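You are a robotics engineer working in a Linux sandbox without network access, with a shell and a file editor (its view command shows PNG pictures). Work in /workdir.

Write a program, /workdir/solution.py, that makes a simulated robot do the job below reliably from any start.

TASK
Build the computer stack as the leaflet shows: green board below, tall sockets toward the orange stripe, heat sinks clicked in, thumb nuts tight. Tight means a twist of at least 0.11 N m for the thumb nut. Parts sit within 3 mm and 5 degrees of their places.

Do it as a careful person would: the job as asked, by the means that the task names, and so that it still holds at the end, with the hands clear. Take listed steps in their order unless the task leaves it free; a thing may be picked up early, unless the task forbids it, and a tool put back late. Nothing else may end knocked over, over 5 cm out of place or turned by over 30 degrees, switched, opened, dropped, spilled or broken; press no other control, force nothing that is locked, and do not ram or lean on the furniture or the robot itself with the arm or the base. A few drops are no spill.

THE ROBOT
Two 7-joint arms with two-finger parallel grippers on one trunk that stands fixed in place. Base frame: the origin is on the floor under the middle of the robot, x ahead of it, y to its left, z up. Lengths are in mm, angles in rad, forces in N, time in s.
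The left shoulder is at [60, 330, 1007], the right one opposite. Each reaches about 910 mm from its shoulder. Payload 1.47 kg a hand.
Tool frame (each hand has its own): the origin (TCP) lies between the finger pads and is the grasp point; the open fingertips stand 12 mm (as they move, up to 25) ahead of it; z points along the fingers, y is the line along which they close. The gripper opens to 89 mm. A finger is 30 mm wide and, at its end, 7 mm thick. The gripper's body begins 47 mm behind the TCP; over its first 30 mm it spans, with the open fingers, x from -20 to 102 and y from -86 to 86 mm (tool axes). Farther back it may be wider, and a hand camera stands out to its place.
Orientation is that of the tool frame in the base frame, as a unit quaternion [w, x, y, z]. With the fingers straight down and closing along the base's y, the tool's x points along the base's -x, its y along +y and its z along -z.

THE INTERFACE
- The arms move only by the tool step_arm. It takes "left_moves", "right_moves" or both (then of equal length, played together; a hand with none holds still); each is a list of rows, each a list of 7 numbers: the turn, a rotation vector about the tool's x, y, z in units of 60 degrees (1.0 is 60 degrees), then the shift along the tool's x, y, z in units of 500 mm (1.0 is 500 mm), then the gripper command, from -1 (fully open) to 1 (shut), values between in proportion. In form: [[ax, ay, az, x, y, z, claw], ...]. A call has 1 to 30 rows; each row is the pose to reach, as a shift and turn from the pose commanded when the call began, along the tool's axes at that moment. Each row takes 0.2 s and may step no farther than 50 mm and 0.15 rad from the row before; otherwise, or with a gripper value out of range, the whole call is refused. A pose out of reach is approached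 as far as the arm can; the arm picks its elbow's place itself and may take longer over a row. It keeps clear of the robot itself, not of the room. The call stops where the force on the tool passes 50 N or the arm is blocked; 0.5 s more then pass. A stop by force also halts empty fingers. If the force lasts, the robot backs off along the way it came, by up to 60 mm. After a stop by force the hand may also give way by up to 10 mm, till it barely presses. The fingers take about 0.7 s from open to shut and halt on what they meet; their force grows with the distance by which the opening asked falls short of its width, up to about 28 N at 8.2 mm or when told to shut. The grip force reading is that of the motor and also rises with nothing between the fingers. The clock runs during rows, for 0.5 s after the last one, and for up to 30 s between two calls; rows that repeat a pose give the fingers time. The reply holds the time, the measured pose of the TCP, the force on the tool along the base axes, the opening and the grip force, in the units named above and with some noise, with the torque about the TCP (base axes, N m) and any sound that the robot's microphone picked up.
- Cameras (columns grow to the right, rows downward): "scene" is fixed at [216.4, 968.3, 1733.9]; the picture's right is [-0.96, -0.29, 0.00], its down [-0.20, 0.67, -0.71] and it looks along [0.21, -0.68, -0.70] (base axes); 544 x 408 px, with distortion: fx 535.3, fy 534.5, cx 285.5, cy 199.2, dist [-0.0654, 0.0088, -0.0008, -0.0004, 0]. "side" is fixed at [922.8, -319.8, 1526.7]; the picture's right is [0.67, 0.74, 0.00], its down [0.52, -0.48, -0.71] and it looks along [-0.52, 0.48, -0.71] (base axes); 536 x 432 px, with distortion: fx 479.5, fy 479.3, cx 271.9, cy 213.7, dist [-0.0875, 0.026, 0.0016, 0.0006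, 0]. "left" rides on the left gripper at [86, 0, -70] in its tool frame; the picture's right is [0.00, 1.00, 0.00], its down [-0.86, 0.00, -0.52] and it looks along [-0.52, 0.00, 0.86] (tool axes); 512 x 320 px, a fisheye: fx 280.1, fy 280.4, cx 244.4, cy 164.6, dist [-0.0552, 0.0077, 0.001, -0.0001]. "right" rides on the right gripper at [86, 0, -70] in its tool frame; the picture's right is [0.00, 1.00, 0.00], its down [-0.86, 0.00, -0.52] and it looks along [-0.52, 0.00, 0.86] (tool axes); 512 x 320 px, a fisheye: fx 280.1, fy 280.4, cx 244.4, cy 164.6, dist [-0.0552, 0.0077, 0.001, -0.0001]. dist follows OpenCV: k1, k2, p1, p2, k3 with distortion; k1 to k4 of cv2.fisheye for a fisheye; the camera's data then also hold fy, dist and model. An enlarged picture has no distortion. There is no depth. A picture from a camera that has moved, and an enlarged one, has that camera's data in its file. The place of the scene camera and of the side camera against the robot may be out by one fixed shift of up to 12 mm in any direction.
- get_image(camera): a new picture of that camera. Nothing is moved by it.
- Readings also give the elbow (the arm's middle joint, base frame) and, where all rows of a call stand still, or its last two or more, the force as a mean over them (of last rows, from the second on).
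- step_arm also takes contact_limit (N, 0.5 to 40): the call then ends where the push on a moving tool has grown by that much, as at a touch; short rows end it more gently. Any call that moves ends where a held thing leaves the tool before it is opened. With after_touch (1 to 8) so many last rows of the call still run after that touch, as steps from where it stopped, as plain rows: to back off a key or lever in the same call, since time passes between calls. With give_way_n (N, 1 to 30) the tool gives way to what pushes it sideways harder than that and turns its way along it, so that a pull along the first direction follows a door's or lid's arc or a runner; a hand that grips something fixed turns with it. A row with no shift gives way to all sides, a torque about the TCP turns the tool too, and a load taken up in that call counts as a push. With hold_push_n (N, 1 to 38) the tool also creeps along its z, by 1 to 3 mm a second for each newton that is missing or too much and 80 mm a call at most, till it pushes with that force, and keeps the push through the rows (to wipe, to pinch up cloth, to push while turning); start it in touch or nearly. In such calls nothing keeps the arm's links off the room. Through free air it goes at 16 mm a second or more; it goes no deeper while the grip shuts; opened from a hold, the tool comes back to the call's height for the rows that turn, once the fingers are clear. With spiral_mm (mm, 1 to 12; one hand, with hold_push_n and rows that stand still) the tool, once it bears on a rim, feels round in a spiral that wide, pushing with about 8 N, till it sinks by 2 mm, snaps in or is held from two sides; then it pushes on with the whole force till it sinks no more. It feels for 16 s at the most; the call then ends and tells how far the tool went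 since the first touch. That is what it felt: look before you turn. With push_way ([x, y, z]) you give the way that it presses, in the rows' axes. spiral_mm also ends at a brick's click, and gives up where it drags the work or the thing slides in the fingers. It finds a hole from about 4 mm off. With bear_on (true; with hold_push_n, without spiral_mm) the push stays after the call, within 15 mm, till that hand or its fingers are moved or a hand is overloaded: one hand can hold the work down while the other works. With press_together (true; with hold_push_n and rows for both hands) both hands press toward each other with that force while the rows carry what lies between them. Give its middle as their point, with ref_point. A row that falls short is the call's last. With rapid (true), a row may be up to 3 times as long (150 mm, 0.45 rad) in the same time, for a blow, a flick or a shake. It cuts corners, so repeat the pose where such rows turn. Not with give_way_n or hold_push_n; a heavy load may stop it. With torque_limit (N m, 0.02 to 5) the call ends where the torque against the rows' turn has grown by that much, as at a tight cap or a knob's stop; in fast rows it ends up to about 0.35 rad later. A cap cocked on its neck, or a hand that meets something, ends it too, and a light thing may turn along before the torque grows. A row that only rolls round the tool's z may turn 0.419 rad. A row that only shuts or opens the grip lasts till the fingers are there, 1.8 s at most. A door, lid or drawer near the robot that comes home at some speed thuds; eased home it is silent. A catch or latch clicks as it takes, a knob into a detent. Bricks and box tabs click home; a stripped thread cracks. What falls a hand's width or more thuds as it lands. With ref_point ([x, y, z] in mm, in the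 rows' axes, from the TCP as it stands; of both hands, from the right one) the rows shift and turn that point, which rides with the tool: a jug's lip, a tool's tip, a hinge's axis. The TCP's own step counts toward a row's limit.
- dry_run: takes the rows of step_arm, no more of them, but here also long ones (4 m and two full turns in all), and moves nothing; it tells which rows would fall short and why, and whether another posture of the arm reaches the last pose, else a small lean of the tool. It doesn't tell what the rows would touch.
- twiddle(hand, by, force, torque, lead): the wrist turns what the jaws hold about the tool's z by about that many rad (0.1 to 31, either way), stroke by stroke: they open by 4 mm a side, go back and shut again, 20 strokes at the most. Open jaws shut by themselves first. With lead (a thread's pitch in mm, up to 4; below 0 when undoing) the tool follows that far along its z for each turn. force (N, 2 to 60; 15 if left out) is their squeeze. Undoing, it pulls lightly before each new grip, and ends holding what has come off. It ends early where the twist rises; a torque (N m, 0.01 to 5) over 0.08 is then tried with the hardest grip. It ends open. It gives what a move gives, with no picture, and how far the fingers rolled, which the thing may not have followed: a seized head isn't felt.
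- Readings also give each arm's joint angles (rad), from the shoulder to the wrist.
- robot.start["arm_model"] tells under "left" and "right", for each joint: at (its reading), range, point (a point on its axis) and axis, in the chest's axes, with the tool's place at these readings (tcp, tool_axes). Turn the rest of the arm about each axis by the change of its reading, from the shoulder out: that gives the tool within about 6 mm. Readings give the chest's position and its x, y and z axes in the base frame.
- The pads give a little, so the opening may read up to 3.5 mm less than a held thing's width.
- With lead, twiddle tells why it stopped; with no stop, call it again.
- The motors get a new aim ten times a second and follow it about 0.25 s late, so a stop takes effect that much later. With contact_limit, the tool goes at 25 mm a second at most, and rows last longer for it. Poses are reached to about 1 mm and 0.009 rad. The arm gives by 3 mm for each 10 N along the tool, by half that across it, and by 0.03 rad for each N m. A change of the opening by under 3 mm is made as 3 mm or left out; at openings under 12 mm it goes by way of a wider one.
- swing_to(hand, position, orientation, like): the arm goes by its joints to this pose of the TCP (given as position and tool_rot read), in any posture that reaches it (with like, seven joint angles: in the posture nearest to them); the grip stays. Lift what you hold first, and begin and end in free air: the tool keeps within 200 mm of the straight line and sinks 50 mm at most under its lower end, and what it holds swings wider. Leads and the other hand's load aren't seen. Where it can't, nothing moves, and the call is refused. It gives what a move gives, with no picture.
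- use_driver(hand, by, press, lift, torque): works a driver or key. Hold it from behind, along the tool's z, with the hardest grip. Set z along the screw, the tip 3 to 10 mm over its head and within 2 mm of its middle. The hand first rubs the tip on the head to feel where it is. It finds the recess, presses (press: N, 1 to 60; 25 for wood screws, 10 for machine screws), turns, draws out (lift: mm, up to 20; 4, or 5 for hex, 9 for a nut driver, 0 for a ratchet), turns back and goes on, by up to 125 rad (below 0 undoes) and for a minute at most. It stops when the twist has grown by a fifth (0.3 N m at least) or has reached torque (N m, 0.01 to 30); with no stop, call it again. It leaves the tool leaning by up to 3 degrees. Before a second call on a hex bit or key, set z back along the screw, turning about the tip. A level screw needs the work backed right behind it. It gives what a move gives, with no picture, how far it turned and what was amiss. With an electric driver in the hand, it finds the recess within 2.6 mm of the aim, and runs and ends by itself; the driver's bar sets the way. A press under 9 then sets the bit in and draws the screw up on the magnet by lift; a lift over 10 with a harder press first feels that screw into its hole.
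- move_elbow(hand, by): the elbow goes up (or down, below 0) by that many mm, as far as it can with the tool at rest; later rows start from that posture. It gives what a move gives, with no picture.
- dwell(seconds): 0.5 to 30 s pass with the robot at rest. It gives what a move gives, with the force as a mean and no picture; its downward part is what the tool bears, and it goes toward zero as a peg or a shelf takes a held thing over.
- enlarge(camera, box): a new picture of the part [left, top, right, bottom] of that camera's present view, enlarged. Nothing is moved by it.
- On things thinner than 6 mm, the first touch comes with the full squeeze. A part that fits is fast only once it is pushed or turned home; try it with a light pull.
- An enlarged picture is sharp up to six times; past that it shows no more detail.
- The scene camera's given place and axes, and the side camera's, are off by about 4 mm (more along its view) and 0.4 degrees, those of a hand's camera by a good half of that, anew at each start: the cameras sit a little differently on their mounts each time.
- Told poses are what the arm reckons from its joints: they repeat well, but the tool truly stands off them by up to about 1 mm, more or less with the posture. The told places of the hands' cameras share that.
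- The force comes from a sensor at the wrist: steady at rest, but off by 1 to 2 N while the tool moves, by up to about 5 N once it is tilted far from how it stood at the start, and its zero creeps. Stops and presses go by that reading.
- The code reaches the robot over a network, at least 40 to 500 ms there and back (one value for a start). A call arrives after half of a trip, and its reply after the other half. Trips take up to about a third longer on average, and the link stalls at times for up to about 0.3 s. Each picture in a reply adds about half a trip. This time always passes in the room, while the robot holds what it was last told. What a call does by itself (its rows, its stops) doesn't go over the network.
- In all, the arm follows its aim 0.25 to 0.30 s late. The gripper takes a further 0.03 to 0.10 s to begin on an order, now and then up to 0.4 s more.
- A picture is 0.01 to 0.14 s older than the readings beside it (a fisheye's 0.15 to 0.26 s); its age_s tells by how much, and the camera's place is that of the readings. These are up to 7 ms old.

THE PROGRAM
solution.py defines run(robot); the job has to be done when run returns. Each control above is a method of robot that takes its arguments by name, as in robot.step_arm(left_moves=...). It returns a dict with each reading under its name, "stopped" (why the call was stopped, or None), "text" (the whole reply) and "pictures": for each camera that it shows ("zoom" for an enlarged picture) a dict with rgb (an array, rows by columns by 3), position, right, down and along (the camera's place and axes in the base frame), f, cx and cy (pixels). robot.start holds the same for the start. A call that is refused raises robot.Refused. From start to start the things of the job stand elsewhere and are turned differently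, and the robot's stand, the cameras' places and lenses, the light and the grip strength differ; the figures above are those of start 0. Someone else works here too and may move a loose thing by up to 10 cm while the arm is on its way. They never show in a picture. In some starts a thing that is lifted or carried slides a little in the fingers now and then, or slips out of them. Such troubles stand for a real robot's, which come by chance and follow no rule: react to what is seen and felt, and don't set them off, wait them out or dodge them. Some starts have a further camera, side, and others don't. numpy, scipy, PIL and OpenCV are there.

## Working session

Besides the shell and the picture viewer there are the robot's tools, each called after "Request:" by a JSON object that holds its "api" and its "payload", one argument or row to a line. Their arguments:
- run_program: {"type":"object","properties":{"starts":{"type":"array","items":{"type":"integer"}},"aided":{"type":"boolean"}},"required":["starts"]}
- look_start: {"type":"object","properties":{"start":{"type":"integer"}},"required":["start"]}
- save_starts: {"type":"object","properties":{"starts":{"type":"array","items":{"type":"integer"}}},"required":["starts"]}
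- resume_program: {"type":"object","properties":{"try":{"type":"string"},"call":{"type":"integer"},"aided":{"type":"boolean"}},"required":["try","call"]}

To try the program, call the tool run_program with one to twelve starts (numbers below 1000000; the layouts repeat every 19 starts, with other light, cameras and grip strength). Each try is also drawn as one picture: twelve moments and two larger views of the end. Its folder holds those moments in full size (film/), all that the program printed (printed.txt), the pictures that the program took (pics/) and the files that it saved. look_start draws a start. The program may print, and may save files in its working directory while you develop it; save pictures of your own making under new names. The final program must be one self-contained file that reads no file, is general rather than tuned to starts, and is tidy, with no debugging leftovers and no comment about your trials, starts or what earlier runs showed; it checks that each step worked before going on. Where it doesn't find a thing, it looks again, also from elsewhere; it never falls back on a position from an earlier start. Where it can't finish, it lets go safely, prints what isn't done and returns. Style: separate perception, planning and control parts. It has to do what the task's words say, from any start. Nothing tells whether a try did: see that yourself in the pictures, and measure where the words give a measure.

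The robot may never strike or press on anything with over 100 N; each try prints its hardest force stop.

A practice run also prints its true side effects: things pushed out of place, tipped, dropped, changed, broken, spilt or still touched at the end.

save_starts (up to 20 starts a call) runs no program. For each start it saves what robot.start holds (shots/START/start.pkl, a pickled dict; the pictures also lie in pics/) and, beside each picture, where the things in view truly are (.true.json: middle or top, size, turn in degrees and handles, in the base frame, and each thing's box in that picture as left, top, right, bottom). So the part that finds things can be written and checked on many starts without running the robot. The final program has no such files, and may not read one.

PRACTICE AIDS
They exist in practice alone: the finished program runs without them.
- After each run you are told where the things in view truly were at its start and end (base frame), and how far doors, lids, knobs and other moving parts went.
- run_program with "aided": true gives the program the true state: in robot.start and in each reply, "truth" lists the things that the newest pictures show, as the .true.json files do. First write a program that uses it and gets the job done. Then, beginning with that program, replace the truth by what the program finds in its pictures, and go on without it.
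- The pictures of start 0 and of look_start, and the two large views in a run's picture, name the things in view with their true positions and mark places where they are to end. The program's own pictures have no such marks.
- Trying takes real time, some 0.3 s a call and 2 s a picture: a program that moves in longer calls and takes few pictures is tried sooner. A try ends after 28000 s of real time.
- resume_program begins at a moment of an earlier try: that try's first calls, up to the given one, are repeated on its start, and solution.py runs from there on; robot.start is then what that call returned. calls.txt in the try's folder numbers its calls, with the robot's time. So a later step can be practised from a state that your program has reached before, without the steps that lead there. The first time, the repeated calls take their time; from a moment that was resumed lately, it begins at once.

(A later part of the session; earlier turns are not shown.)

```bash
cd /workdir && ls -la . src dev && wc -l src/*.py
```

```text
.:
total 68
drwxr-xr-x  8 agent agent  4096 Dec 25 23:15 .
drwxr-xr-x 22 root  root   4096 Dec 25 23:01 ..
drwxr-xr-x  2 agent agent  4096 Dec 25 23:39 dev
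drwxr-xr-x  2 agent agent  4096 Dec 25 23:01 pics
drwxr-xr-x 29 agent agent  4096 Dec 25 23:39 runs
drwxr-xr-x 21 agent agent  4096 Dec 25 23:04 shots
-rw-r--r--  1 agent agent 31203 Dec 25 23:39 solution.py
drwxr-xr-x  2 agent agent  4096 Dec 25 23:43 src
drwxr-xr-x  3 agent agent  4096 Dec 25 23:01 start0

dev:
total 88
drwxr-xr-x 2 agent agent 4096 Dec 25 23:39 .
drwxr-xr-x 8 agent agent 4096 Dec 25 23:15 ..
-rw-r--r-- 1 agent agent  278 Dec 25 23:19 M0.pkl
-rw-r--r-- 1 agent agent 3509 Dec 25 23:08 common.py
-rw-r--r-- 1 agent agent 4448 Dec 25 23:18 dims.py
-rw-r--r-- 1 agent agent 2151 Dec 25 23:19 dims2.py
-rw-r--r-- 1 agent agent  862 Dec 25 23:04 e1.py
-rw-r--r-- 1 agent agent 1093 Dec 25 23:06 e2.py
-rw-r--r-- 1 agent agent  725 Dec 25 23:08 e3.py
-rw-r--r-- 1 agent agent 2398 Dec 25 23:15 e4.py
-rw-r--r-- 1 agent agent 5339 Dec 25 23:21 e5.py
-rw-r--r-- 1 agent agent  597 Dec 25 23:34 e6.py
-rw-r--r-- 1 agent agent 1009 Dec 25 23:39 e7.py
-rw-r--r-- 1 agent agent 1411 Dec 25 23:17 lib.py
-rw-r--r-- 1 agent agent  572 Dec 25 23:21 log.py
-rw-r--r-- 1 agent agent 1698 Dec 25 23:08 m1.py
-rw-r--r-- 1 agent agent 1017 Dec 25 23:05 mont.py
-rw-r--r-- 1 agent agent  970 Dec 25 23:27 r7.py
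-rw-r--r-- 1 agent agent  589 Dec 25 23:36 sv.py
-rw-r--r-- 1 agent agent 1163 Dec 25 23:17 t1.py

src:
total 56
drwxr-xr-x 2 agent agent  4096 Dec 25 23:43 .
drwxr-xr-x 8 agent agent  4096 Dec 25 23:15 ..
-rw-r--r-- 1 agent agent  9156 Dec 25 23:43 a_geometry.py
-rw-r--r-- 1 agent agent  7785 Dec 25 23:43 b_parts.py
-rw-r--r-- 1 agent agent 10003 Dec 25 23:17 c_picture.py
-rw-r--r-- 1 agent agent  6708 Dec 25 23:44 d_finding.py
-rw-r--r-- 1 agent agent  2902 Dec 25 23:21 e_planning.py
-rw-r--r-- 1 agent agent  3763 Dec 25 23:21 f_control.py
  230 src/a_geometry.py
  200 src/b_parts.py
  199 src/c_picture.py
  125 src/d_finding.py
   59 src/e_planning.py
   90 src/f_control.py
  903 total
```

```bash
cd /workdir && cat src/a_geometry.py src/b_parts.py
```

```text
"""Builds the computer stack: board, heat sink, sleeves, board, heat sink, thumb nuts.

Lengths are in mm, angles in rad, forces in N. Poses are 4 x 4 matrices.
"""
import itertools
from dataclasses import dataclass, field

import cv2
import numpy as np
from scipy.spatial.transform import Rotation


# ======================================================================================
# Geometry
# ======================================================================================

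def make_pose(shift=(0, 0, 0), turn=(0, 0, 0)):
    """The pose with this origin and this rotation vector."""
    pose = np.eye(4)
    pose[:3, :3] = cv2.Rodrigues(np.array(turn, float))[0]
    pose[:3, 3] = shift
    return pose


def flat_pose(x, y, z, yaw=0.0):
    return make_pose((x, y, z), (0, 0, yaw))


def shifted(pose, shift):
    """The pose moved along the base axes."""
    return make_pose(shift) @ pose


def raised(pose, height):
    return shifted(pose, (0, 0, height))


def inverse(pose):
    result = np.eye(4)
    result[:3, :3] = pose[:3, :3].T
    result[:3, 3] = -pose[:3, :3].T @ pose[:3, 3]
    return result


def apply(pose, points):
    return np.asarray(points, float) @ pose[:3, :3].T + pose[:3, 3]


def turn_of(pose):
    return Rotation.from_matrix(pose[:3, :3]).as_rotvec()


def yaw_of(pose):
    return np.arctan2(pose[1, 0], pose[0, 0])


def tilt_of(pose):
    return np.arccos(np.clip(pose[2, 2], -1, 1))


def wrap(angle):
    return (angle + np.pi) % (2 * np.pi) - np.pi


def unit(vectors):
    return vectors / (np.linalg.norm(vectors, axis=-1, keepdims=True) + 1e-12)


def gap(a, b):
    """Distance and angle between two poses."""
    step = inverse(a) @ b
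    return np.linalg.norm(step[:3, 3]), np.linalg.norm(turn_of(step))


def flat_distance(a, b):
    return np.linalg.norm(a[:2, 3] - b[:2, 3])


def rectangle(xs, ys):
    return np.array([(xs[0], ys[0]), (xs[1], ys[0]), (xs[1], ys[1]), (xs[0], ys[1])], float)


def ring(radius, count, phase=0.0):
    angles = phase + 2 * np.pi * np.arange(count) / count
    return radius * np.stack([np.cos(angles), np.sin(angles)], axis=1)


class Shape:
    """A rigid thing as boxes and upright cylinders, with points along the edges that show."""

    UP = np.array([0.0, 0.0, 1.0])

    def __init__(self, spacing):
        self.spacing = spacing
        self.boxes = np.zeros((0, 2, 3))
        self.cylinders = []
        self.edges = np.zeros((0, 4, 3))    # point, tangent, normals of the two faces

    def _add(self, *columns):
        rows = np.stack(np.broadcast_arrays(*(np.asarray(c, float) for c in columns)), axis=1)
        self.edges = np.concatenate([self.edges, rows])

    def line(self, start, end, face_a=UP, face_b=UP, inset=0.0):
        start, end = np.array(start, float), np.array(end, float)
        length = np.linalg.norm(end - start) - 2 * inset
        count = max(1, round(length / self.spacing))
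        way = unit(end - start)
        steps = inset + length * (np.arange(count) + 0.5) / count
        self._add(start + steps[:, None] * way, way, face_a, face_b)

    def outline(self, corners, z, walls=False, inset=0.0, face=UP):
        """A level polygon, anticlockwise: a painted one, or the rim of a prism."""
        for start, end in zip(corners, np.roll(corners, -1, axis=0)):
            side = np.cross(unit(np.append(end - start, 0)), self.UP)
            self.line((*start, z), (*end, z), face, side if walls else face, inset)

    def posts(self, corners, zs):
        """The upright edges of a prism."""
        sides = unit(np.roll(corners, -1, axis=0) - corners)[:, ::-1] * (1, -1)
        for corner, before, after in zip(corners, np.roll(sides, 1, axis=0), sides):
            self.line((*corner, zs[0]), (*corner, zs[1]), (*before, 0), (*after, 0))

    def circle(self, x, y, z, radius, wall=False, face=UP):
        count = max(16, round(2 * np.pi * radius / self.spacing))
        out = np.pad(ring(1.0, count), ((0, 0), (0, 1)))
        self._add((x, y, z) + radius * out, np.cross(self.UP, out), face, out if wall else face)

    def solid(self, xs, ys, zs):
        """A box that hides what is behind it and brings no edges of its own."""
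        self.boxes = np.concatenate([self.boxes, np.array([xs, ys, zs], float).T[None]])

    def box(self, xs, ys, zs, inset=0.0, foot=False, posts=False):
        corners = rectangle(xs, ys)
        self.solid(xs, ys, zs)
        self.outline(corners, zs[1], True, inset)
        if foot:
            self.outline(corners, zs[0], True, inset, -self.UP)
        if posts:
            self.posts(corners, zs)

    def cylinder(self, x, y, radius, zs, top=True, foot=False):
        self.cylinders.append((x, y, radius, *zs))
        if top:
            self.circle(x, y, zs[1], radius, True)
        if foot:
            self.circle(x, y, zs[0], radius, True, -self.UP)

    def add(self, other, shift):
        """Takes in another shape, moved but not turned."""
        x, y, z = shift
        self.boxes = np.concatenate([self.boxes, other.boxes + shift])
        self.cylinders += [tuple(np.add(c, (x, y, 0, z, z))) for c in other.cylinders]
        self.edges = np.concatenate([self.edges, other.edges + np.outer((1, 0, 0, 0), shift)])
        return self

    def facing(self, eye):
        """Points and tangents of the edges and outlines that face an eye."""
        sight = unit(eye - self.edges[:, 0])
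        front = np.einsum("nfi,ni->nf", self.edges[:, 2:], sight).max(axis=1) > 0.05
        points, tangents = [self.edges[front, 0]], [self.edges[front, 1]]
        for x, y, radius, low, high in self.cylinders:
            toward = eye[:2] - (x, y)
            distance = np.linalg.norm(toward)
            if distance < max(2 * radius, 0.2 * abs(eye[2] - high)):
                continue
            heights = np.arange(low + self.spacing / 2, high, self.spacing)
            for side in (-1, 1):
                angle = np.arctan2(toward[1], toward[0]) + side * np.arccos(radius / distance)
                foot = (x + radius * np.cos(angle), y + radius * np.sin(angle), 0)
                points.append(foot + heights[:, None] * self.UP)
                tangents.append(np.tile(self.UP, (len(heights), 1)))
        return np.concatenate(points), np.concatenate(tangents)

    def hides(self, eye, points, grow):
        """Which points the solids, grown by this much, hide from an eye."""
        sight = eye - points
        sight[np.abs(sight) < 1e-9] = 1e-9
        near = (self.boxes[:, 0] - grow - points[:, None]) / sight[:, None]
        far = (self.boxes[:, 1] + grow - points[:, None]) / sight[:, None]
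        enter = np.maximum(np.minimum(near, far).max(axis=2), 0)
        leave = np.maximum(near, far).min(axis=2)
        hidden = ((enter < leave) & (leave < 1)).any(axis=1)
        for x, y, radius, low, high in self.cylinders:
            ends = (np.array([[low - grow], [high + grow]]) - points[:, 2]) / sight[:, 2]
            enter, leave = np.maximum(ends.min(axis=0), 0), np.minimum(ends.max(axis=0), 1)
            offset = points[:, :2] - (x, y)
            closest = -(offset * sight[:, :2]).sum(axis=1) / (sight[:, :2] ** 2).sum(axis=1)
            passing = offset + np.clip(closest, enter, leave)[:, None] * sight[:, :2]
            hidden |= (enter < leave) & (np.linalg.norm(passing, axis=1) < radius + grow)
        return hidden

    def distance(self, points):
        """Distance of each point from the nearest solid; negative inside."""
        middle, half = self.boxes.mean(axis=1), (self.boxes[:, 1] - self.boxes[:, 0]) / 2
        excesses = [np.abs(points[:, None] - middle) - half] if len(middle) else []
        for x, y, radius, low, high in self.cylinders:
            radial = np.linalg.norm(points[:, :2] - (x, y), axis=1) - radius
            axial = np.abs(points[:, 2] - (low + high) / 2) - (high - low) / 2
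            excesses.append(np.stack([radial, axial], axis=1)[:, None])
        distances = [np.linalg.norm(np.maximum(e, 0), axis=2) + np.minimum(e.max(axis=2), 0)
                     for e in excesses]
        return np.concatenate(distances, axis=1).min(axis=1)

    def bounds(self):
        corners = [self.boxes.reshape(-1, 3)]
        corners += [[(x - r, y - r, low), (x + r, y + r, high)]
                    for x, y, r, low, high in self.cylinders]
        corners = np.concatenate(corners)
        return corners.min(axis=0), corners.max(axis=0)

    def corners(self, margin=0.0):
        low, high = self.bounds()
        return np.array(list(itertools.product(*zip(low - margin, high + margin))))

    def middle(self):
        return np.mean(self.bounds(), axis=0)


def clearance(first, second, enough=15.0):
    """The least distance between two placed shapes, each given as (shape, pose)."""
    least = enough
    for (shape, pose), (other, where) in ((first, second), (second, first)):
        points = apply(inverse(pose) @ where, other.edges[:, 0])
        low, high = shape.bounds()
        near = ((points > low - enough) & (points < high + enough)).all(axis=1)
        if near.any():
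            least = min(least, shape.distance(points[near]).min())
    return least


# ======================================================================================
# The parts of the kit. Each has its origin under its middle; +x is the sockets' end of a
# board and the stripe's end of the base.
# ======================================================================================

STUDS = [(39.0, 24.0), (-39.0, 24.0), (-39.0, -24.0), (39.0, -24.0)]
PLATE_TOP, STANDOFF_TOP, STUD_TOP = 12.0, 22.0, 64.8
BOARD_TOP, DIE_TOP, FRAME_TOP, SOCKET_TOP = 1.6, 3.3, 7.0, 15.8
SINK_WIDTH, SINK_HEIGHT = 28.0, 16.0
SLEEVE_WIDTH, SLEEVE_HEIGHT = 11.0, 30.0
NUT_WIDTH, NUT_HEIGHT, NUT_NECK = 19.0, 24.0, 14.0
REST_TOP, HOLDER_TOP = 17.0, 8.0
LEAFLET_WIDTH, LEAFLET_LENGTH, LEAFLET_SLOPE = 420.0, 297.0, 1.095


def base_shape():
    shape = Shape(1.5)
    shape.box((-61.7, 61.7), (-45.7, 45.7), (0, PLATE_TOP - 0.2), inset=3)
    shape.outline(rectangle((54, 58), (-22, 22)), PLATE_TOP)
    for x, y in STUDS:
        standoff = ring(4.5, 6, np.pi / 2) + (x, y)
        shape.outline(standoff, STANDOFF_TOP, walls=True)
        shape.outline(standoff, PLATE_TOP, walls=True, face=-Shape.UP)
        shape.posts(standoff, (PLATE_TOP, STANDOFF_TOP))
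        shape.solid((x - 3.4, x + 3.4), (y - 2.6, y + 2.6), (PLATE_TOP, STANDOFF_TOP))
        shape.cylinder(x, y, 2.45, (STANDOFF_TOP, STUD_TOP - 1.2), top=False)
        shape.circle(x, y, STUD_TOP, 1.45)
    return shape


def board_shape():
    shape = Shape(1.5)
    shape.box((-44, 44), (-29, 29), (0, BOARD_TOP), inset=3, foot=True)
    for x, y in STUDS:
        shape.circle(x, y, BOARD_TOP, 3.0)
        shape.circle(x, y, BOARD_TOP, 4.6)
    outer, inner = (-16.5, 16.5), (-14.25, 14.25)
    shape.outline(rectangle(outer, outer), FRAME_TOP, walls=True, inset=1)
    shape.outline(rectangle(inner, inner), FRAME_TOP, inset=1)
    for wall in ((outer[0], inner[0]), (inner[1], outer[1])):
        shape.solid(wall, outer, (BOARD_TOP, FRAME_TOP))
        shape.solid(outer, wall, (BOARD_TOP, FRAME_TOP))
    shape.box((-9, 9), (-9, 9), (BOARD_TOP, DIE_TOP))
    shape.box((-36, -23), (-7, 7), (BOARD_TOP, 2.8))
    shape.box((-26, 26), (23.5, 28.2), (BOARD_TOP, 9.7))
    for xs in ((-17.4, -2.6), (2.6, 17.4)):
        shape.box(xs, (-29, -20), (BOARD_TOP, 7.4), posts=True)
    shape.box((25, 44.9), (-15.5, 0.5), (BOARD_TOP, 14.8), posts=True)
    shape.box((28, 44.9), (2, 15.5), (BOARD_TOP, SOCKET_TOP), posts=True)
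    return shape


def sink_shape():
    shape = Shape(3.0)
    sides, fin, web = (-SINK_WIDTH / 2, SINK_WIDTH / 2), 3.0, 4.0
    shape.solid(sides, sides, (0, web))
    shape.outline(rectangle(sides, sides), 0.3, walls=True, face=-Shape.UP)
    shape.posts(rectangle(sides, sides), (0, SINK_HEIGHT))
    starts = np.linspace(sides[0], sides[1] - fin, 6)
    for x, y in itertools.product(starts, starts):
        shape.box((x, x + fin), (y, y + fin), (web, SINK_HEIGHT))
    return shape


def sleeve_shape():
    shape = Shape(0.8)
    shape.cylinder(0, 0, SLEEVE_WIDTH / 2, (0, SLEEVE_HEIGHT), foot=True)
    shape.circle(0, 0, SLEEVE_HEIGHT, 2.7)
    return shape


def nut_shape():
    shape = Shape(0.8)
    shape.cylinder(0, 0, 4.9, (0, NUT_NECK), top=False, foot=True)
    shape.cylinder(0, 0, NUT_WIDTH / 2 - 0.2, (NUT_NECK, NUT_HEIGHT), foot=True)
    shape.circle(0, 0, NUT_HEIGHT, 2.7)
    return shape


def holder_shape():
    shape = Shape(3.0)
    shape.box((-41.8, 41.8), (-85.8, 85.8), (0, HOLDER_TOP), inset=2)
    return shape


def rest_shape():
    shape = Shape(3.0)
    shape.box((-39.8, 39.8), (-87.8, 87.8), (0, 5), inset=2)
    for xs in ((-33, -27), (27, 33)):
        shape.box(xs, (-85, 85), (5, REST_TOP))
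    return shape


def leaflet_shape():
    """The sheet with a margin and the room behind it; y runs up the sheet, z out of it."""
    shape = Shape(12.0)
    half, length = LEAFLET_WIDTH / 2 + 8, LEAFLET_LENGTH + 8
    shape.box((-half, half), (-8, length), (-100, 8), posts=True)
    return shape


BASE, BOARD, SINK, SLEEVE, NUT = base_shape(), board_shape(), sink_shape(), sleeve_shape(), nut_shape()
HOLDER, REST, LEAFLET = holder_shape(), rest_shape(), leaflet_shape()


@dataclass(frozen=True)
class Grip:
    """Where the fingertips go on a part, and the directions that the hand's camera may face."""
    tip: tuple
    headings: tuple
    width: float
    play: float = 10.0
    cost: float = 0.0
    for_fitting: bool = True


@dataclass(eq=False)
class Kind:
    """A kind of part: its looks, the turns that leave it the same, and how it is held."""
    name: str
    shape: Shape
    hue: float
    size: float
    painted: tuple
    like_turns: tuple
    grips: tuple = ()


def headings(count, first=0.0):
    return tuple(first + 2 * np.pi * np.arange(count) / count)


def board_kind(name, hue):
    painted = [(x, y, BOARD_TOP) for x in (-30, -20, 21) for y in (-18, 18)]
    return Kind(name, BOARD, hue, 60, painted, headings(1), (
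        Grip((0, 0, -3), headings(2), 58, 12),
        Grip((0, 0, 1.8), headings(2), 57.3, 12, cost=2),
        Grip((35, -7.5, 11), headings(2, np.pi / 2), 20, 4, cost=4, for_fitting=False)))


ANY_WAY = headings(24)
BASE_PLATE = Kind("base", BASE, 41, 12, [(56, y, PLATE_TOP) for y in (-15, 0, 15)], headings(1))
GREEN_BOARD, PURPLE_BOARD = board_kind("green board", 147), board_kind("purple board", -64)
HEAT_SINK = Kind("heat sink", SINK, None, 34, (), headings(4),
                 (Grip((0, 0, 9), headings(4), SINK_WIDTH),))
BRASS_SLEEVE = Kind("sleeve", SLEEVE, 69, 14, [(0, 0, z) for z in (6, 12, 18)], ANY_WAY,
                    (Grip((0, 0, 20), ANY_WAY, SLEEVE_WIDTH),))
THUMB_NUT = Kind("thumb nut", NUT, 8, 22, [(0, 0, z) for z in (6, 12, 15)], ANY_WAY,
                 (Grip((0, 0, 18.5), ANY_WAY, NUT_WIDTH),))


@dataclass(eq=False)
class Step:
    """A part's seat in the frame of the base, and the height at which its way in begins."""
    name: str
    kind: Kind
    seat: tuple
    mouth: float


def leaflet_steps():
    upper = STANDOFF_TOP + BOARD_TOP + SLEEVE_HEIGHT
    return [
        Step("green board", GREEN_BOARD, (0, 0, STANDOFF_TOP), STUD_TOP),
        Step("lower heat sink", HEAT_SINK, (0, 0, STANDOFF_TOP + DIE_TOP), STANDOFF_TOP + FRAME_TOP),
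        *(Step(f"sleeve {n}", BRASS_SLEEVE, (*stud, STANDOFF_TOP + BOARD_TOP), STUD_TOP)
          for n, stud in enumerate(STUDS, 1)),
        Step("purple board", PURPLE_BOARD, (0, 0, upper), STUD_TOP),
        Step("upper heat sink", HEAT_SINK, (0, 0, upper + DIE_TOP), upper + FRAME_TOP),
        *(Step(f"thumb nut {n}", THUMB_NUT, (*STUDS[index], upper + BOARD_TOP), STUD_TOP)
          for n, index in enumerate((0, 2, 1, 3), 1))]


FULL_OPENING = 88.8


def fingertip(opening):
    """How far the fingertips stand ahead of the TCP."""
    return float(np.interp(opening, (12.7, 26.7, 44.0, 58.1, 75.9, 88.8),
                           (24.8, 24.5, 23.2, 21.0, 16.5, 11.6)))


def hand_shape(opening):
    """The gripper with its camera, in the tool frame."""
    shape, half, tip = Shape(4.0), opening / 2, fingertip(opening)
    for side in (-1, 1):
        for width, inner, outer, zs in ((15, 0, 7, (tip - 10, tip)),
                                        (15, 0, 13, (tip - 40, tip - 10)),
                                        (15, 0, 20, (tip - 52, tip - 40)),
                                        (8, 0, 46, (tip - 85, tip - 52))):
            shape.box((-width, width), sorted((side * (half + inner), side * (half + outer))), zs,
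                      foot=True, posts=True)
    for xs, ys, zs in (((-30, 30), (-53, 53), (-150, -47)),
                       ((-58, -30), (-20, 20), (-118, -72)),
                       ((68, 104), (-16, 16), (-92, -54)),
                       ((-55, 55), (-55, 55), (-290, -150))):
        shape.box(xs, ys, zs, foot=True, posts=True)
    return shape
```

```bash
cd /workdir && cat src/c_picture.py src/d_finding.py
```

```text
# ======================================================================================
# Perception: pictures, and the poses of known shapes in them
# ======================================================================================

class Picture:
    """A picture with its camera; `mount` corrects the told pose of the camera."""

    def __init__(self, data, mount=np.eye(4)):
        self.rgb = np.ascontiguousarray(data["rgb"])
        self.height, self.width = self.rgb.shape[:2]
        axes = np.stack([data["right"], data["down"], data["along"]], axis=1)
        self.told = make_pose(data["position"], Rotation.from_matrix(axes).as_rotvec())
        self.pose = self.told @ mount
        self.focal = np.array([data["f"], data.get("fy", data["f"])], float)
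        self.centre = np.array([data["cx"], data["cy"]], float) - 0.5
        self.model, self.dist = data.get("model"), data.get("dist")
        self.smooth = cv2.GaussianBlur(np.sqrt(self.rgb.astype(np.float32) + 4) * 16, (0, 0), 0.9)

    @property
    def eye(self):
        return self.pose[:3, 3]

    def project(self, points, pose=None):
        """Pixels of points given in the base frame."""
        local = apply(inverse(self.pose if pose is None else pose), points)
        flat = local[..., :2] / np.maximum(local[..., 2:], 1e-3)
        square = (flat ** 2).sum(axis=-1, keepdims=True)
        if self.model == "fisheye":
            radius = np.sqrt(square) + 1e-9
            angle = np.arctan(radius)
            flat = flat / radius * angle * np.polyval([*self.dist[::-1], 1], angle ** 2)
        elif self.model == "radial":
            k1, k2, p1, p2, k3 = self.dist
            near = np.minimum(square, 1.5)
            skew = 2 * flat.prod(axis=-1, keepdims=True) * (p1, p2)
            skew += (square + 2 * flat ** 2) * (p2, p1)
            flat = flat * np.polyval([k3, k2, k1, 1], near) + skew * (square < 1.5)
        return flat * self.focal + self.centre

    def inside(self, pixels, margin=2):
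        limit = (self.width - 1 - margin, self.height - 1 - margin)
        return ((pixels >= margin) & (pixels <= limit)).all(axis=-1)

    def sample(self, image, pixels):
        pixels = np.clip(pixels, -10, 5000).astype(np.float32)
        return cv2.remap(image, pixels[..., 0], pixels[..., 1], cv2.INTER_LINEAR,
                         borderMode=cv2.BORDER_REPLICATE)

    def colours(self, points):
        return self.sample(self.rgb, self.project(points)[None])[0].astype(float)

    def grain(self, point):
        """The size of a pixel at a point."""
        return np.linalg.norm(point - self.eye) / self.focal[0]

    def drop(self, points, height):
        """Where the lines of sight through points meet a level plane."""
        sight = points - self.eye
        return self.eye + sight * ((height - self.eye[2]) / sight[..., 2:])


class Plan:
    """A picture redrawn as a square of a level plane seen from above; rows run along y."""

    def __init__(self, picture, middle, radius, height, cell):
        steps = np.arange(-int(radius / cell), int(radius / cell) + 1) * cell
        self.xs, self.ys, self.cell = middle[0] + steps, middle[1] + steps, cell
        x, y = np.meshgrid(self.xs, self.ys)
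        self.pixels = picture.project(np.stack([x, y, np.full_like(x, height)], axis=-1))
        self.seen = picture.inside(self.pixels)
        self.picture = picture

    def rgb(self):
        return self.picture.sample(self.picture.rgb, self.pixels) * self.seen[..., None]

    def place(self, column, row):
        return self.xs[0] + column * self.cell, self.ys[0] + row * self.cell

    def edge_field(self):
        """Edge directions as doubled angles, with a length that levels off at one."""
        image = self.picture.sample(self.picture.smooth, self.pixels)
        image = cv2.GaussianBlur(image, (0, 0), 0.7)
        dx, dy = (cv2.Sobel(image, cv2.CV_32F, *order) / 8 for order in ((1, 0), (0, 1)))
        xx, xy, yy = (dx * dx).sum(axis=2), (dx * dy).sum(axis=2), (dy * dy).sum(axis=2)
        weight = self.seen / (xx + yy + 25.0)
        return np.dstack([(xx - yy) * weight, 2 * xy * weight]).astype(np.float32)


@dataclass
class Fit:
    """A pose found in pictures, with the share of the expected edges that are there."""
    pose: np.ndarray
    score: float
    mount: np.ndarray = None


def visible_edges(picture, shape, pose, hiders=()):
    """Points and tangents, in the shape's frame, of the edges that a picture should show."""
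    eye = apply(inverse(pose), picture.eye)
    points, tangents = shape.facing(eye)
    keep = ~shape.hides(eye, points + 0.5 * unit(eye - points), -0.1)
    points, tangents = points[keep], tangents[keep]
    for other, where in hiders:
        into = inverse(where)
        keep = ~other.hides(apply(into, picture.eye), apply(into @ pose, points), 0.4)
        points, tangents = points[keep], tangents[keep]
    return points, tangents


def search(picture, shape, pose, radius, turns=(0.0,), cell=1.0, hiders=(), count=1):
    """Slides and turns a shape on the level about a pose; gives the best matches."""
    low, high = shape.bounds()
    level = apply(pose, (0, 0, np.median(shape.edges[:, 0, 2])))[2]
    middle = picture.drop(apply(pose, (low + high) / 2), level)
    reach = max(np.linalg.norm(picture.drop(apply(pose, shape.corners()), level) - middle, axis=1))
    half = int(min(reach, 150) / cell) + 2
    plan = Plan(picture, middle, (half + int(radius / cell) + 0.5) * cell, level, cell)
    edges = plan.edge_field()
    scores = []
    for turn in turns:
        turned = make_pose(pose[:3, 3], (0, 0, turn)) @ make_pose(turn=turn_of(pose))
        points, tangents = visible_edges(picture, shape, turned, hiders)
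        spots = picture.drop(apply(turned, points), level)
        ways = picture.drop(apply(turned, points + 0.1 * tangents), level) - spots
        across = 2 * np.arctan2(ways[:, 1], ways[:, 0]) + np.pi
        cells = np.rint((spots - middle)[:, :2] / cell).astype(int).clip(-half, half) + half
        kernel = np.zeros((2 * half + 1, 2 * half + 1, 2), np.float32)
        np.add.at(kernel, (cells[:, 1], cells[:, 0]), np.stack([np.cos(across), np.sin(across)], 1))
        scores.append(cv2.matchTemplate(edges, kernel, cv2.TM_CCORR) / max(len(points), 10))
    scores, fits = np.array(scores), []
    for _ in range(count):
        index, row, column = np.unravel_index(scores.argmax(), scores.shape)
        offset = (np.array([column, row]) - scores.shape[1] // 2) * cell
        found = make_pose(pose[:3, 3] + (*offset, 0), (0, 0, turns[index]))
        fits.append(Fit(found @ make_pose(turn=turn_of(pose)), float(scores.max())))
        apart = int(min(high[:2] - low[:2]) * 0.8 / cell)
        scores[:, max(row - apart, 0):row + apart + 1, max(column - apart, 0):column + apart + 1] = -1
    return fits


def nearest_edges(picture, pixels, normals, reach):
    """Looks along each normal for a strong, near edge; gives its offset and its weight."""
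    offsets = np.arange(-int(reach) - 2, int(reach) + 3, dtype=float)
    line = pixels[:, None] + offsets[:, None] * normals[:, None]
    sideways = normals[:, None, ::-1] * (-1, 1)
    profile = sum(picture.sample(picture.smooth, line + k * sideways) for k in (-1.5, 0, 1.5)) / 3
    slope = np.linalg.norm(profile[:, 2:] - profile[:, :-2], axis=2) / 2
    before, here, after = slope[:, :-2], slope[:, 1:-1], slope[:, 2:]
    peak = (here >= before) & (here > after) & (here > 1.5)
    where = offsets[2:-2] + (before - after) / np.minimum(2 * (before - 2 * here + after), -1e-6)
    strength = peak * here / (here + 5.0)
    best = (strength * np.exp(-(where / reach) ** 2)).argmax(axis=1)
    rows = np.arange(len(pixels))
    return where[rows, best] * peak[rows, best], strength[rows, best]


def fit_pose(pictures, shape, guess, slack, hiders=(), reach=2.5, mount_slack=None):
    """Pulls a shape's edges onto those of the pictures.

    `slack` is the expected error of the guess along and about the shape's own axes. With
    `mount_slack` the camera's pose on the hand is fitted too.
    """
    spread = np.array([*slack, *(mount_slack or ())], float)
    nudges = np.where(np.arange(len(spread)) % 6 < 3, 1e-2, 1e-4)
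    values = np.zeros(len(spread))

    def poses(v):
        return guess @ make_pose(v[:3], v[3:6]), make_pose(*v[6:].reshape(-1, 3))

    def pixels_of(picture, points, v):
        pose, mount = poses(v)
        return picture.project(apply(pose, points), picture.pose @ mount)

    for span in np.geomspace(reach, 0.5, 7):
        normal, pull, hits = np.diag(spread ** -2), -values / spread ** 2, []
        for picture in pictures:
            points, tangents = visible_edges(picture, shape, poses(values)[0], hiders)
            pixels = pixels_of(picture, points, values)
            ways = pixels_of(picture, points + 0.1 * tangents, values) - pixels
            grain = picture.grain(guess[:3, 3])
            keep = picture.inside(pixels, 4) & (np.linalg.norm(ways, axis=1) * grain > 0.02)
            if keep.sum() < 8:
                continue
            points, pixels, normals = points[keep], pixels[keep], unit(ways[keep])[:, ::-1] * (-1, 1)
            window = max(span / grain, 2.0)
            errors, strength = nearest_edges(picture, pixels, normals, window)
            slopes = np.stack([
                ((pixels_of(picture, points, values + nudge) - pixels) * normals).sum(axis=1) / size
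                for nudge, size in zip(np.diag(nudges), nudges)], axis=1)
            weights = strength / (1 + (2.5 * errors / window) ** 2) / (window * 0.75) ** 2
            normal += slopes.T @ (slopes * weights[:, None])
            pull += slopes.T @ (errors * weights)
            hits.append((strength > 0.3) & (np.abs(errors) < max(0.35 / grain, 1.0)))
        if not hits:
            return Fit(guess, 0.0, np.eye(4))
        values += np.linalg.solve(normal, pull)
    return Fit(poses(values)[0], float(np.concatenate(hits).mean()), poses(values)[1])


def match(picture, shape, guesses, radius, turns, slack, hiders=(), good=0.85):
    """The best fit of a shape within `radius` of any of the guessed poses."""
    best = Fit(guesses[0], 0.0)
    for guess in guesses:
        cell = float(np.clip(max(1.5 * picture.grain(guess[:3, 3]), radius / 60), 0.4, 2.0))
        for rough in search(picture, shape, guess, radius, turns, cell, hiders):
            fit = fit_pose([picture], shape, rough.pose, slack, hiders, reach=1.0 + 1.5 * cell)
            best = max(best, fit, key=lambda f: f.score)
        if best.score > good:
            break
    return best


# ======================================================================================
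# Perception: finding things on the bench
# ======================================================================================

def tint(rgb, grey=(128, 128, 128)):
    """Hue in degrees, chroma and lightness, against a colour that counts as grey."""
    light = np.log(np.asarray(rgb, np.float32) + 8) - np.log(np.asarray(grey, np.float32) + 8)
    red, yellow = light[..., 0] - light[..., 1], light[..., 1] - light[..., 2]
    return np.degrees(np.arctan2(yellow, red)), np.hypot(red, yellow), light.mean(axis=-1)


def hue_gap(hue, other):
    return np.abs((hue - other + 180) % 360 - 180)


def has_colour(picture, kind, pose):
    if kind.hue is None:
        return True
    hue, chroma, _ = tint(picture.colours(apply(pose, kind.painted)))
    return ((hue_gap(hue, kind.hue) < 32) & (chroma > 0.12)).mean() > 0.3


class Overview:
    """A wide picture of the bench, seen from above, that tells where to look closer."""

    CELL = 2.0

    def __init__(self, picture, bench, hand):
        self.picture, self.bench, self.hand = picture, bench, hand
        self.plan = Plan(picture, picture.eye + 150 * picture.pose[:3, 2], 520, bench + 12, self.CELL)
        x, y = np.meshgrid(self.plan.xs, self.plan.ys)
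        self.points = np.stack([x, y, np.full_like(x, bench + 12)], axis=-1)
        self.seen = self.plan.seen & ~self.behind(*hand)
        rgb = self.plan.rgb()
        _, chroma, light = tint(rgb)
        self.rough = np.hypot(*(cv2.Sobel(light, cv2.CV_32F, *o) / 8 for o in ((1, 0), (0, 1))))
        plain = self.seen & (self.blur(self.rough, 5) < 0.015)
        top = plain & (chroma < 0.3) & (np.abs(light) < 0.6)
        self.grey = np.median(rgb[top if top.any() else self.seen], axis=0)
        self.hue, self.chroma, self.light = tint(rgb, self.grey)
        self.bare = plain & (self.chroma < 0.07) & (self.light > -0.65)

    def blur(self, image, size):
        return cv2.GaussianBlur(image.astype(np.float32), (0, 0), size / self.CELL)

    def behind(self, shape, pose, grow=3.0):
        """The cells that a placed shape covers in the picture."""
        into, coarse = inverse(pose), self.points[::3, ::3]
        hidden = shape.hides(apply(into, self.picture.eye), apply(into, coarse.reshape(-1, 3)), grow)
        hidden = hidden.reshape(coarse.shape[:2]).repeat(3, axis=0).repeat(3, axis=1)
        return hidden[:self.points.shape[0], :self.points.shape[1]]

    def spots(self, kind, count, known=()):
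        """The likeliest places of a kind of part, away from the shapes already known."""
        free = self.seen.copy()
        for shape, pose in known:
            free &= ~self.behind(outline_of(shape), pose)
        if kind.hue is None:
            mark = np.minimum(self.rough / 0.035, 1) * (self.chroma < 0.12) * (self.light > -1) * free
            blobs = (self.blur(mark, kind.size / 3.5) - 0.3) * np.minimum(5 * self.blur(self.bare, 22), 1)
        else:
            mark = np.exp(-(hue_gap(self.hue, kind.hue) / 14) ** 2) * np.clip(self.chroma * 4 - 0.6, 0, 1)
            blobs = self.blur(mark * free, kind.size / 3.5) - 0.7 * self.blur(self.chroma > 0.3, kind.size)
        reach = int(kind.size / self.CELL / 2) * 2 + 5
        peaks = (blobs == cv2.dilate(blobs, np.ones((reach, reach)))) & (blobs > 0.05) & free
        order = np.argsort(-blobs[peaks])[:count]
        return list(self.points[peaks][order])

    def bare_spots(self, radius):
        """Places on the bench with nothing within this radius, on a grid."""
        room = cv2.distanceTransform(self.bare.astype(np.uint8), cv2.DIST_L2, 5) * self.CELL
        return self.points[::10, ::10][room[::10, ::10] > radius] * (1, 1, 0) + (0, 0, self.bench)

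    def paper(self):
        """The pixels that are cream or white."""
        hue, chroma, light = tint(cv2.GaussianBlur(self.picture.rgb, (0, 0), 1), self.grey)
        cream = (hue_gap(hue, 53) < 40) & (chroma > 0.05) & (light > -0.4)
        paper = ((cream | (light > 0.3)) & (chroma < 0.25)).astype(np.float32)
        paper = cv2.morphologyEx(paper, cv2.MORPH_OPEN, np.ones((3, 3)))
        paper = cv2.morphologyEx(paper, cv2.MORPH_CLOSE, np.ones((11, 11)))
        return cv2.GaussianBlur(paper, (0, 0), 1.5)


def find_leaflet(overviews):
    """The leaflet's sheet: a leaning rectangle with paper inside its rim and none outside."""
    lean, bench = make_pose(turn=(LEAFLET_SLOPE, 0, 0)), overviews[0].bench
    papers = [(view.picture, view.paper()) for view in overviews]
    half, best = LEAFLET_WIDTH / 2, np.array([650.0, 0.0, -np.pi / 2])
    for shift, turn, band, count in ((450, 1.5, 40, 27), (50, 0.2, 20, 9), (12, 0.05, 6, 9)):
        rims = [rectangle((-half - g, half + g), (-g, LEAFLET_LENGTH + g)) for g in (-band, band)]
        probes = np.concatenate([np.linspace(a, b, 8) for rim in rims
                                 for a, b in zip(rim, np.roll(rim, 1, axis=0))])
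        probes = apply(lean, np.pad(probes, ((0, 0), (0, 1))))
        probes[:, 2] = np.maximum(probes[:, 2], 0)
        steps, yaws = np.linspace(-shift, shift, count), best[2] + np.linspace(-turn, turn, count)
        feet = np.array([(best[0] + x, best[1] + y, bench) for x in steps for y in steps])
        scores = np.zeros((count, len(feet)))
        for (index, yaw), (picture, paper) in itertools.product(enumerate(yaws), papers):
            pixels = picture.project(feet[:, None] + apply(flat_pose(0, 0, 0, yaw), probes))
            inner, outer = np.split(picture.sample(paper, pixels), 2, axis=1)
            seen = np.logical_and(*np.split(picture.inside(pixels), 2, axis=1))
            scores[index] += ((inner - 1.2 * outer - 0.1) * seen).mean(axis=1)
        index, foot = np.unravel_index(scores.argmax(), scores.shape)
        best = np.array([*feet[foot, :2], yaws[index]])
    return Fit(flat_pose(*best[:2], bench, best[2]) @ lean, float(scores.max()))


def outline_of(shape):
    """The box round a shape."""
    box = Shape(shape.spacing)
    box.solid(*np.transpose(shape.bounds()))
    return box
```

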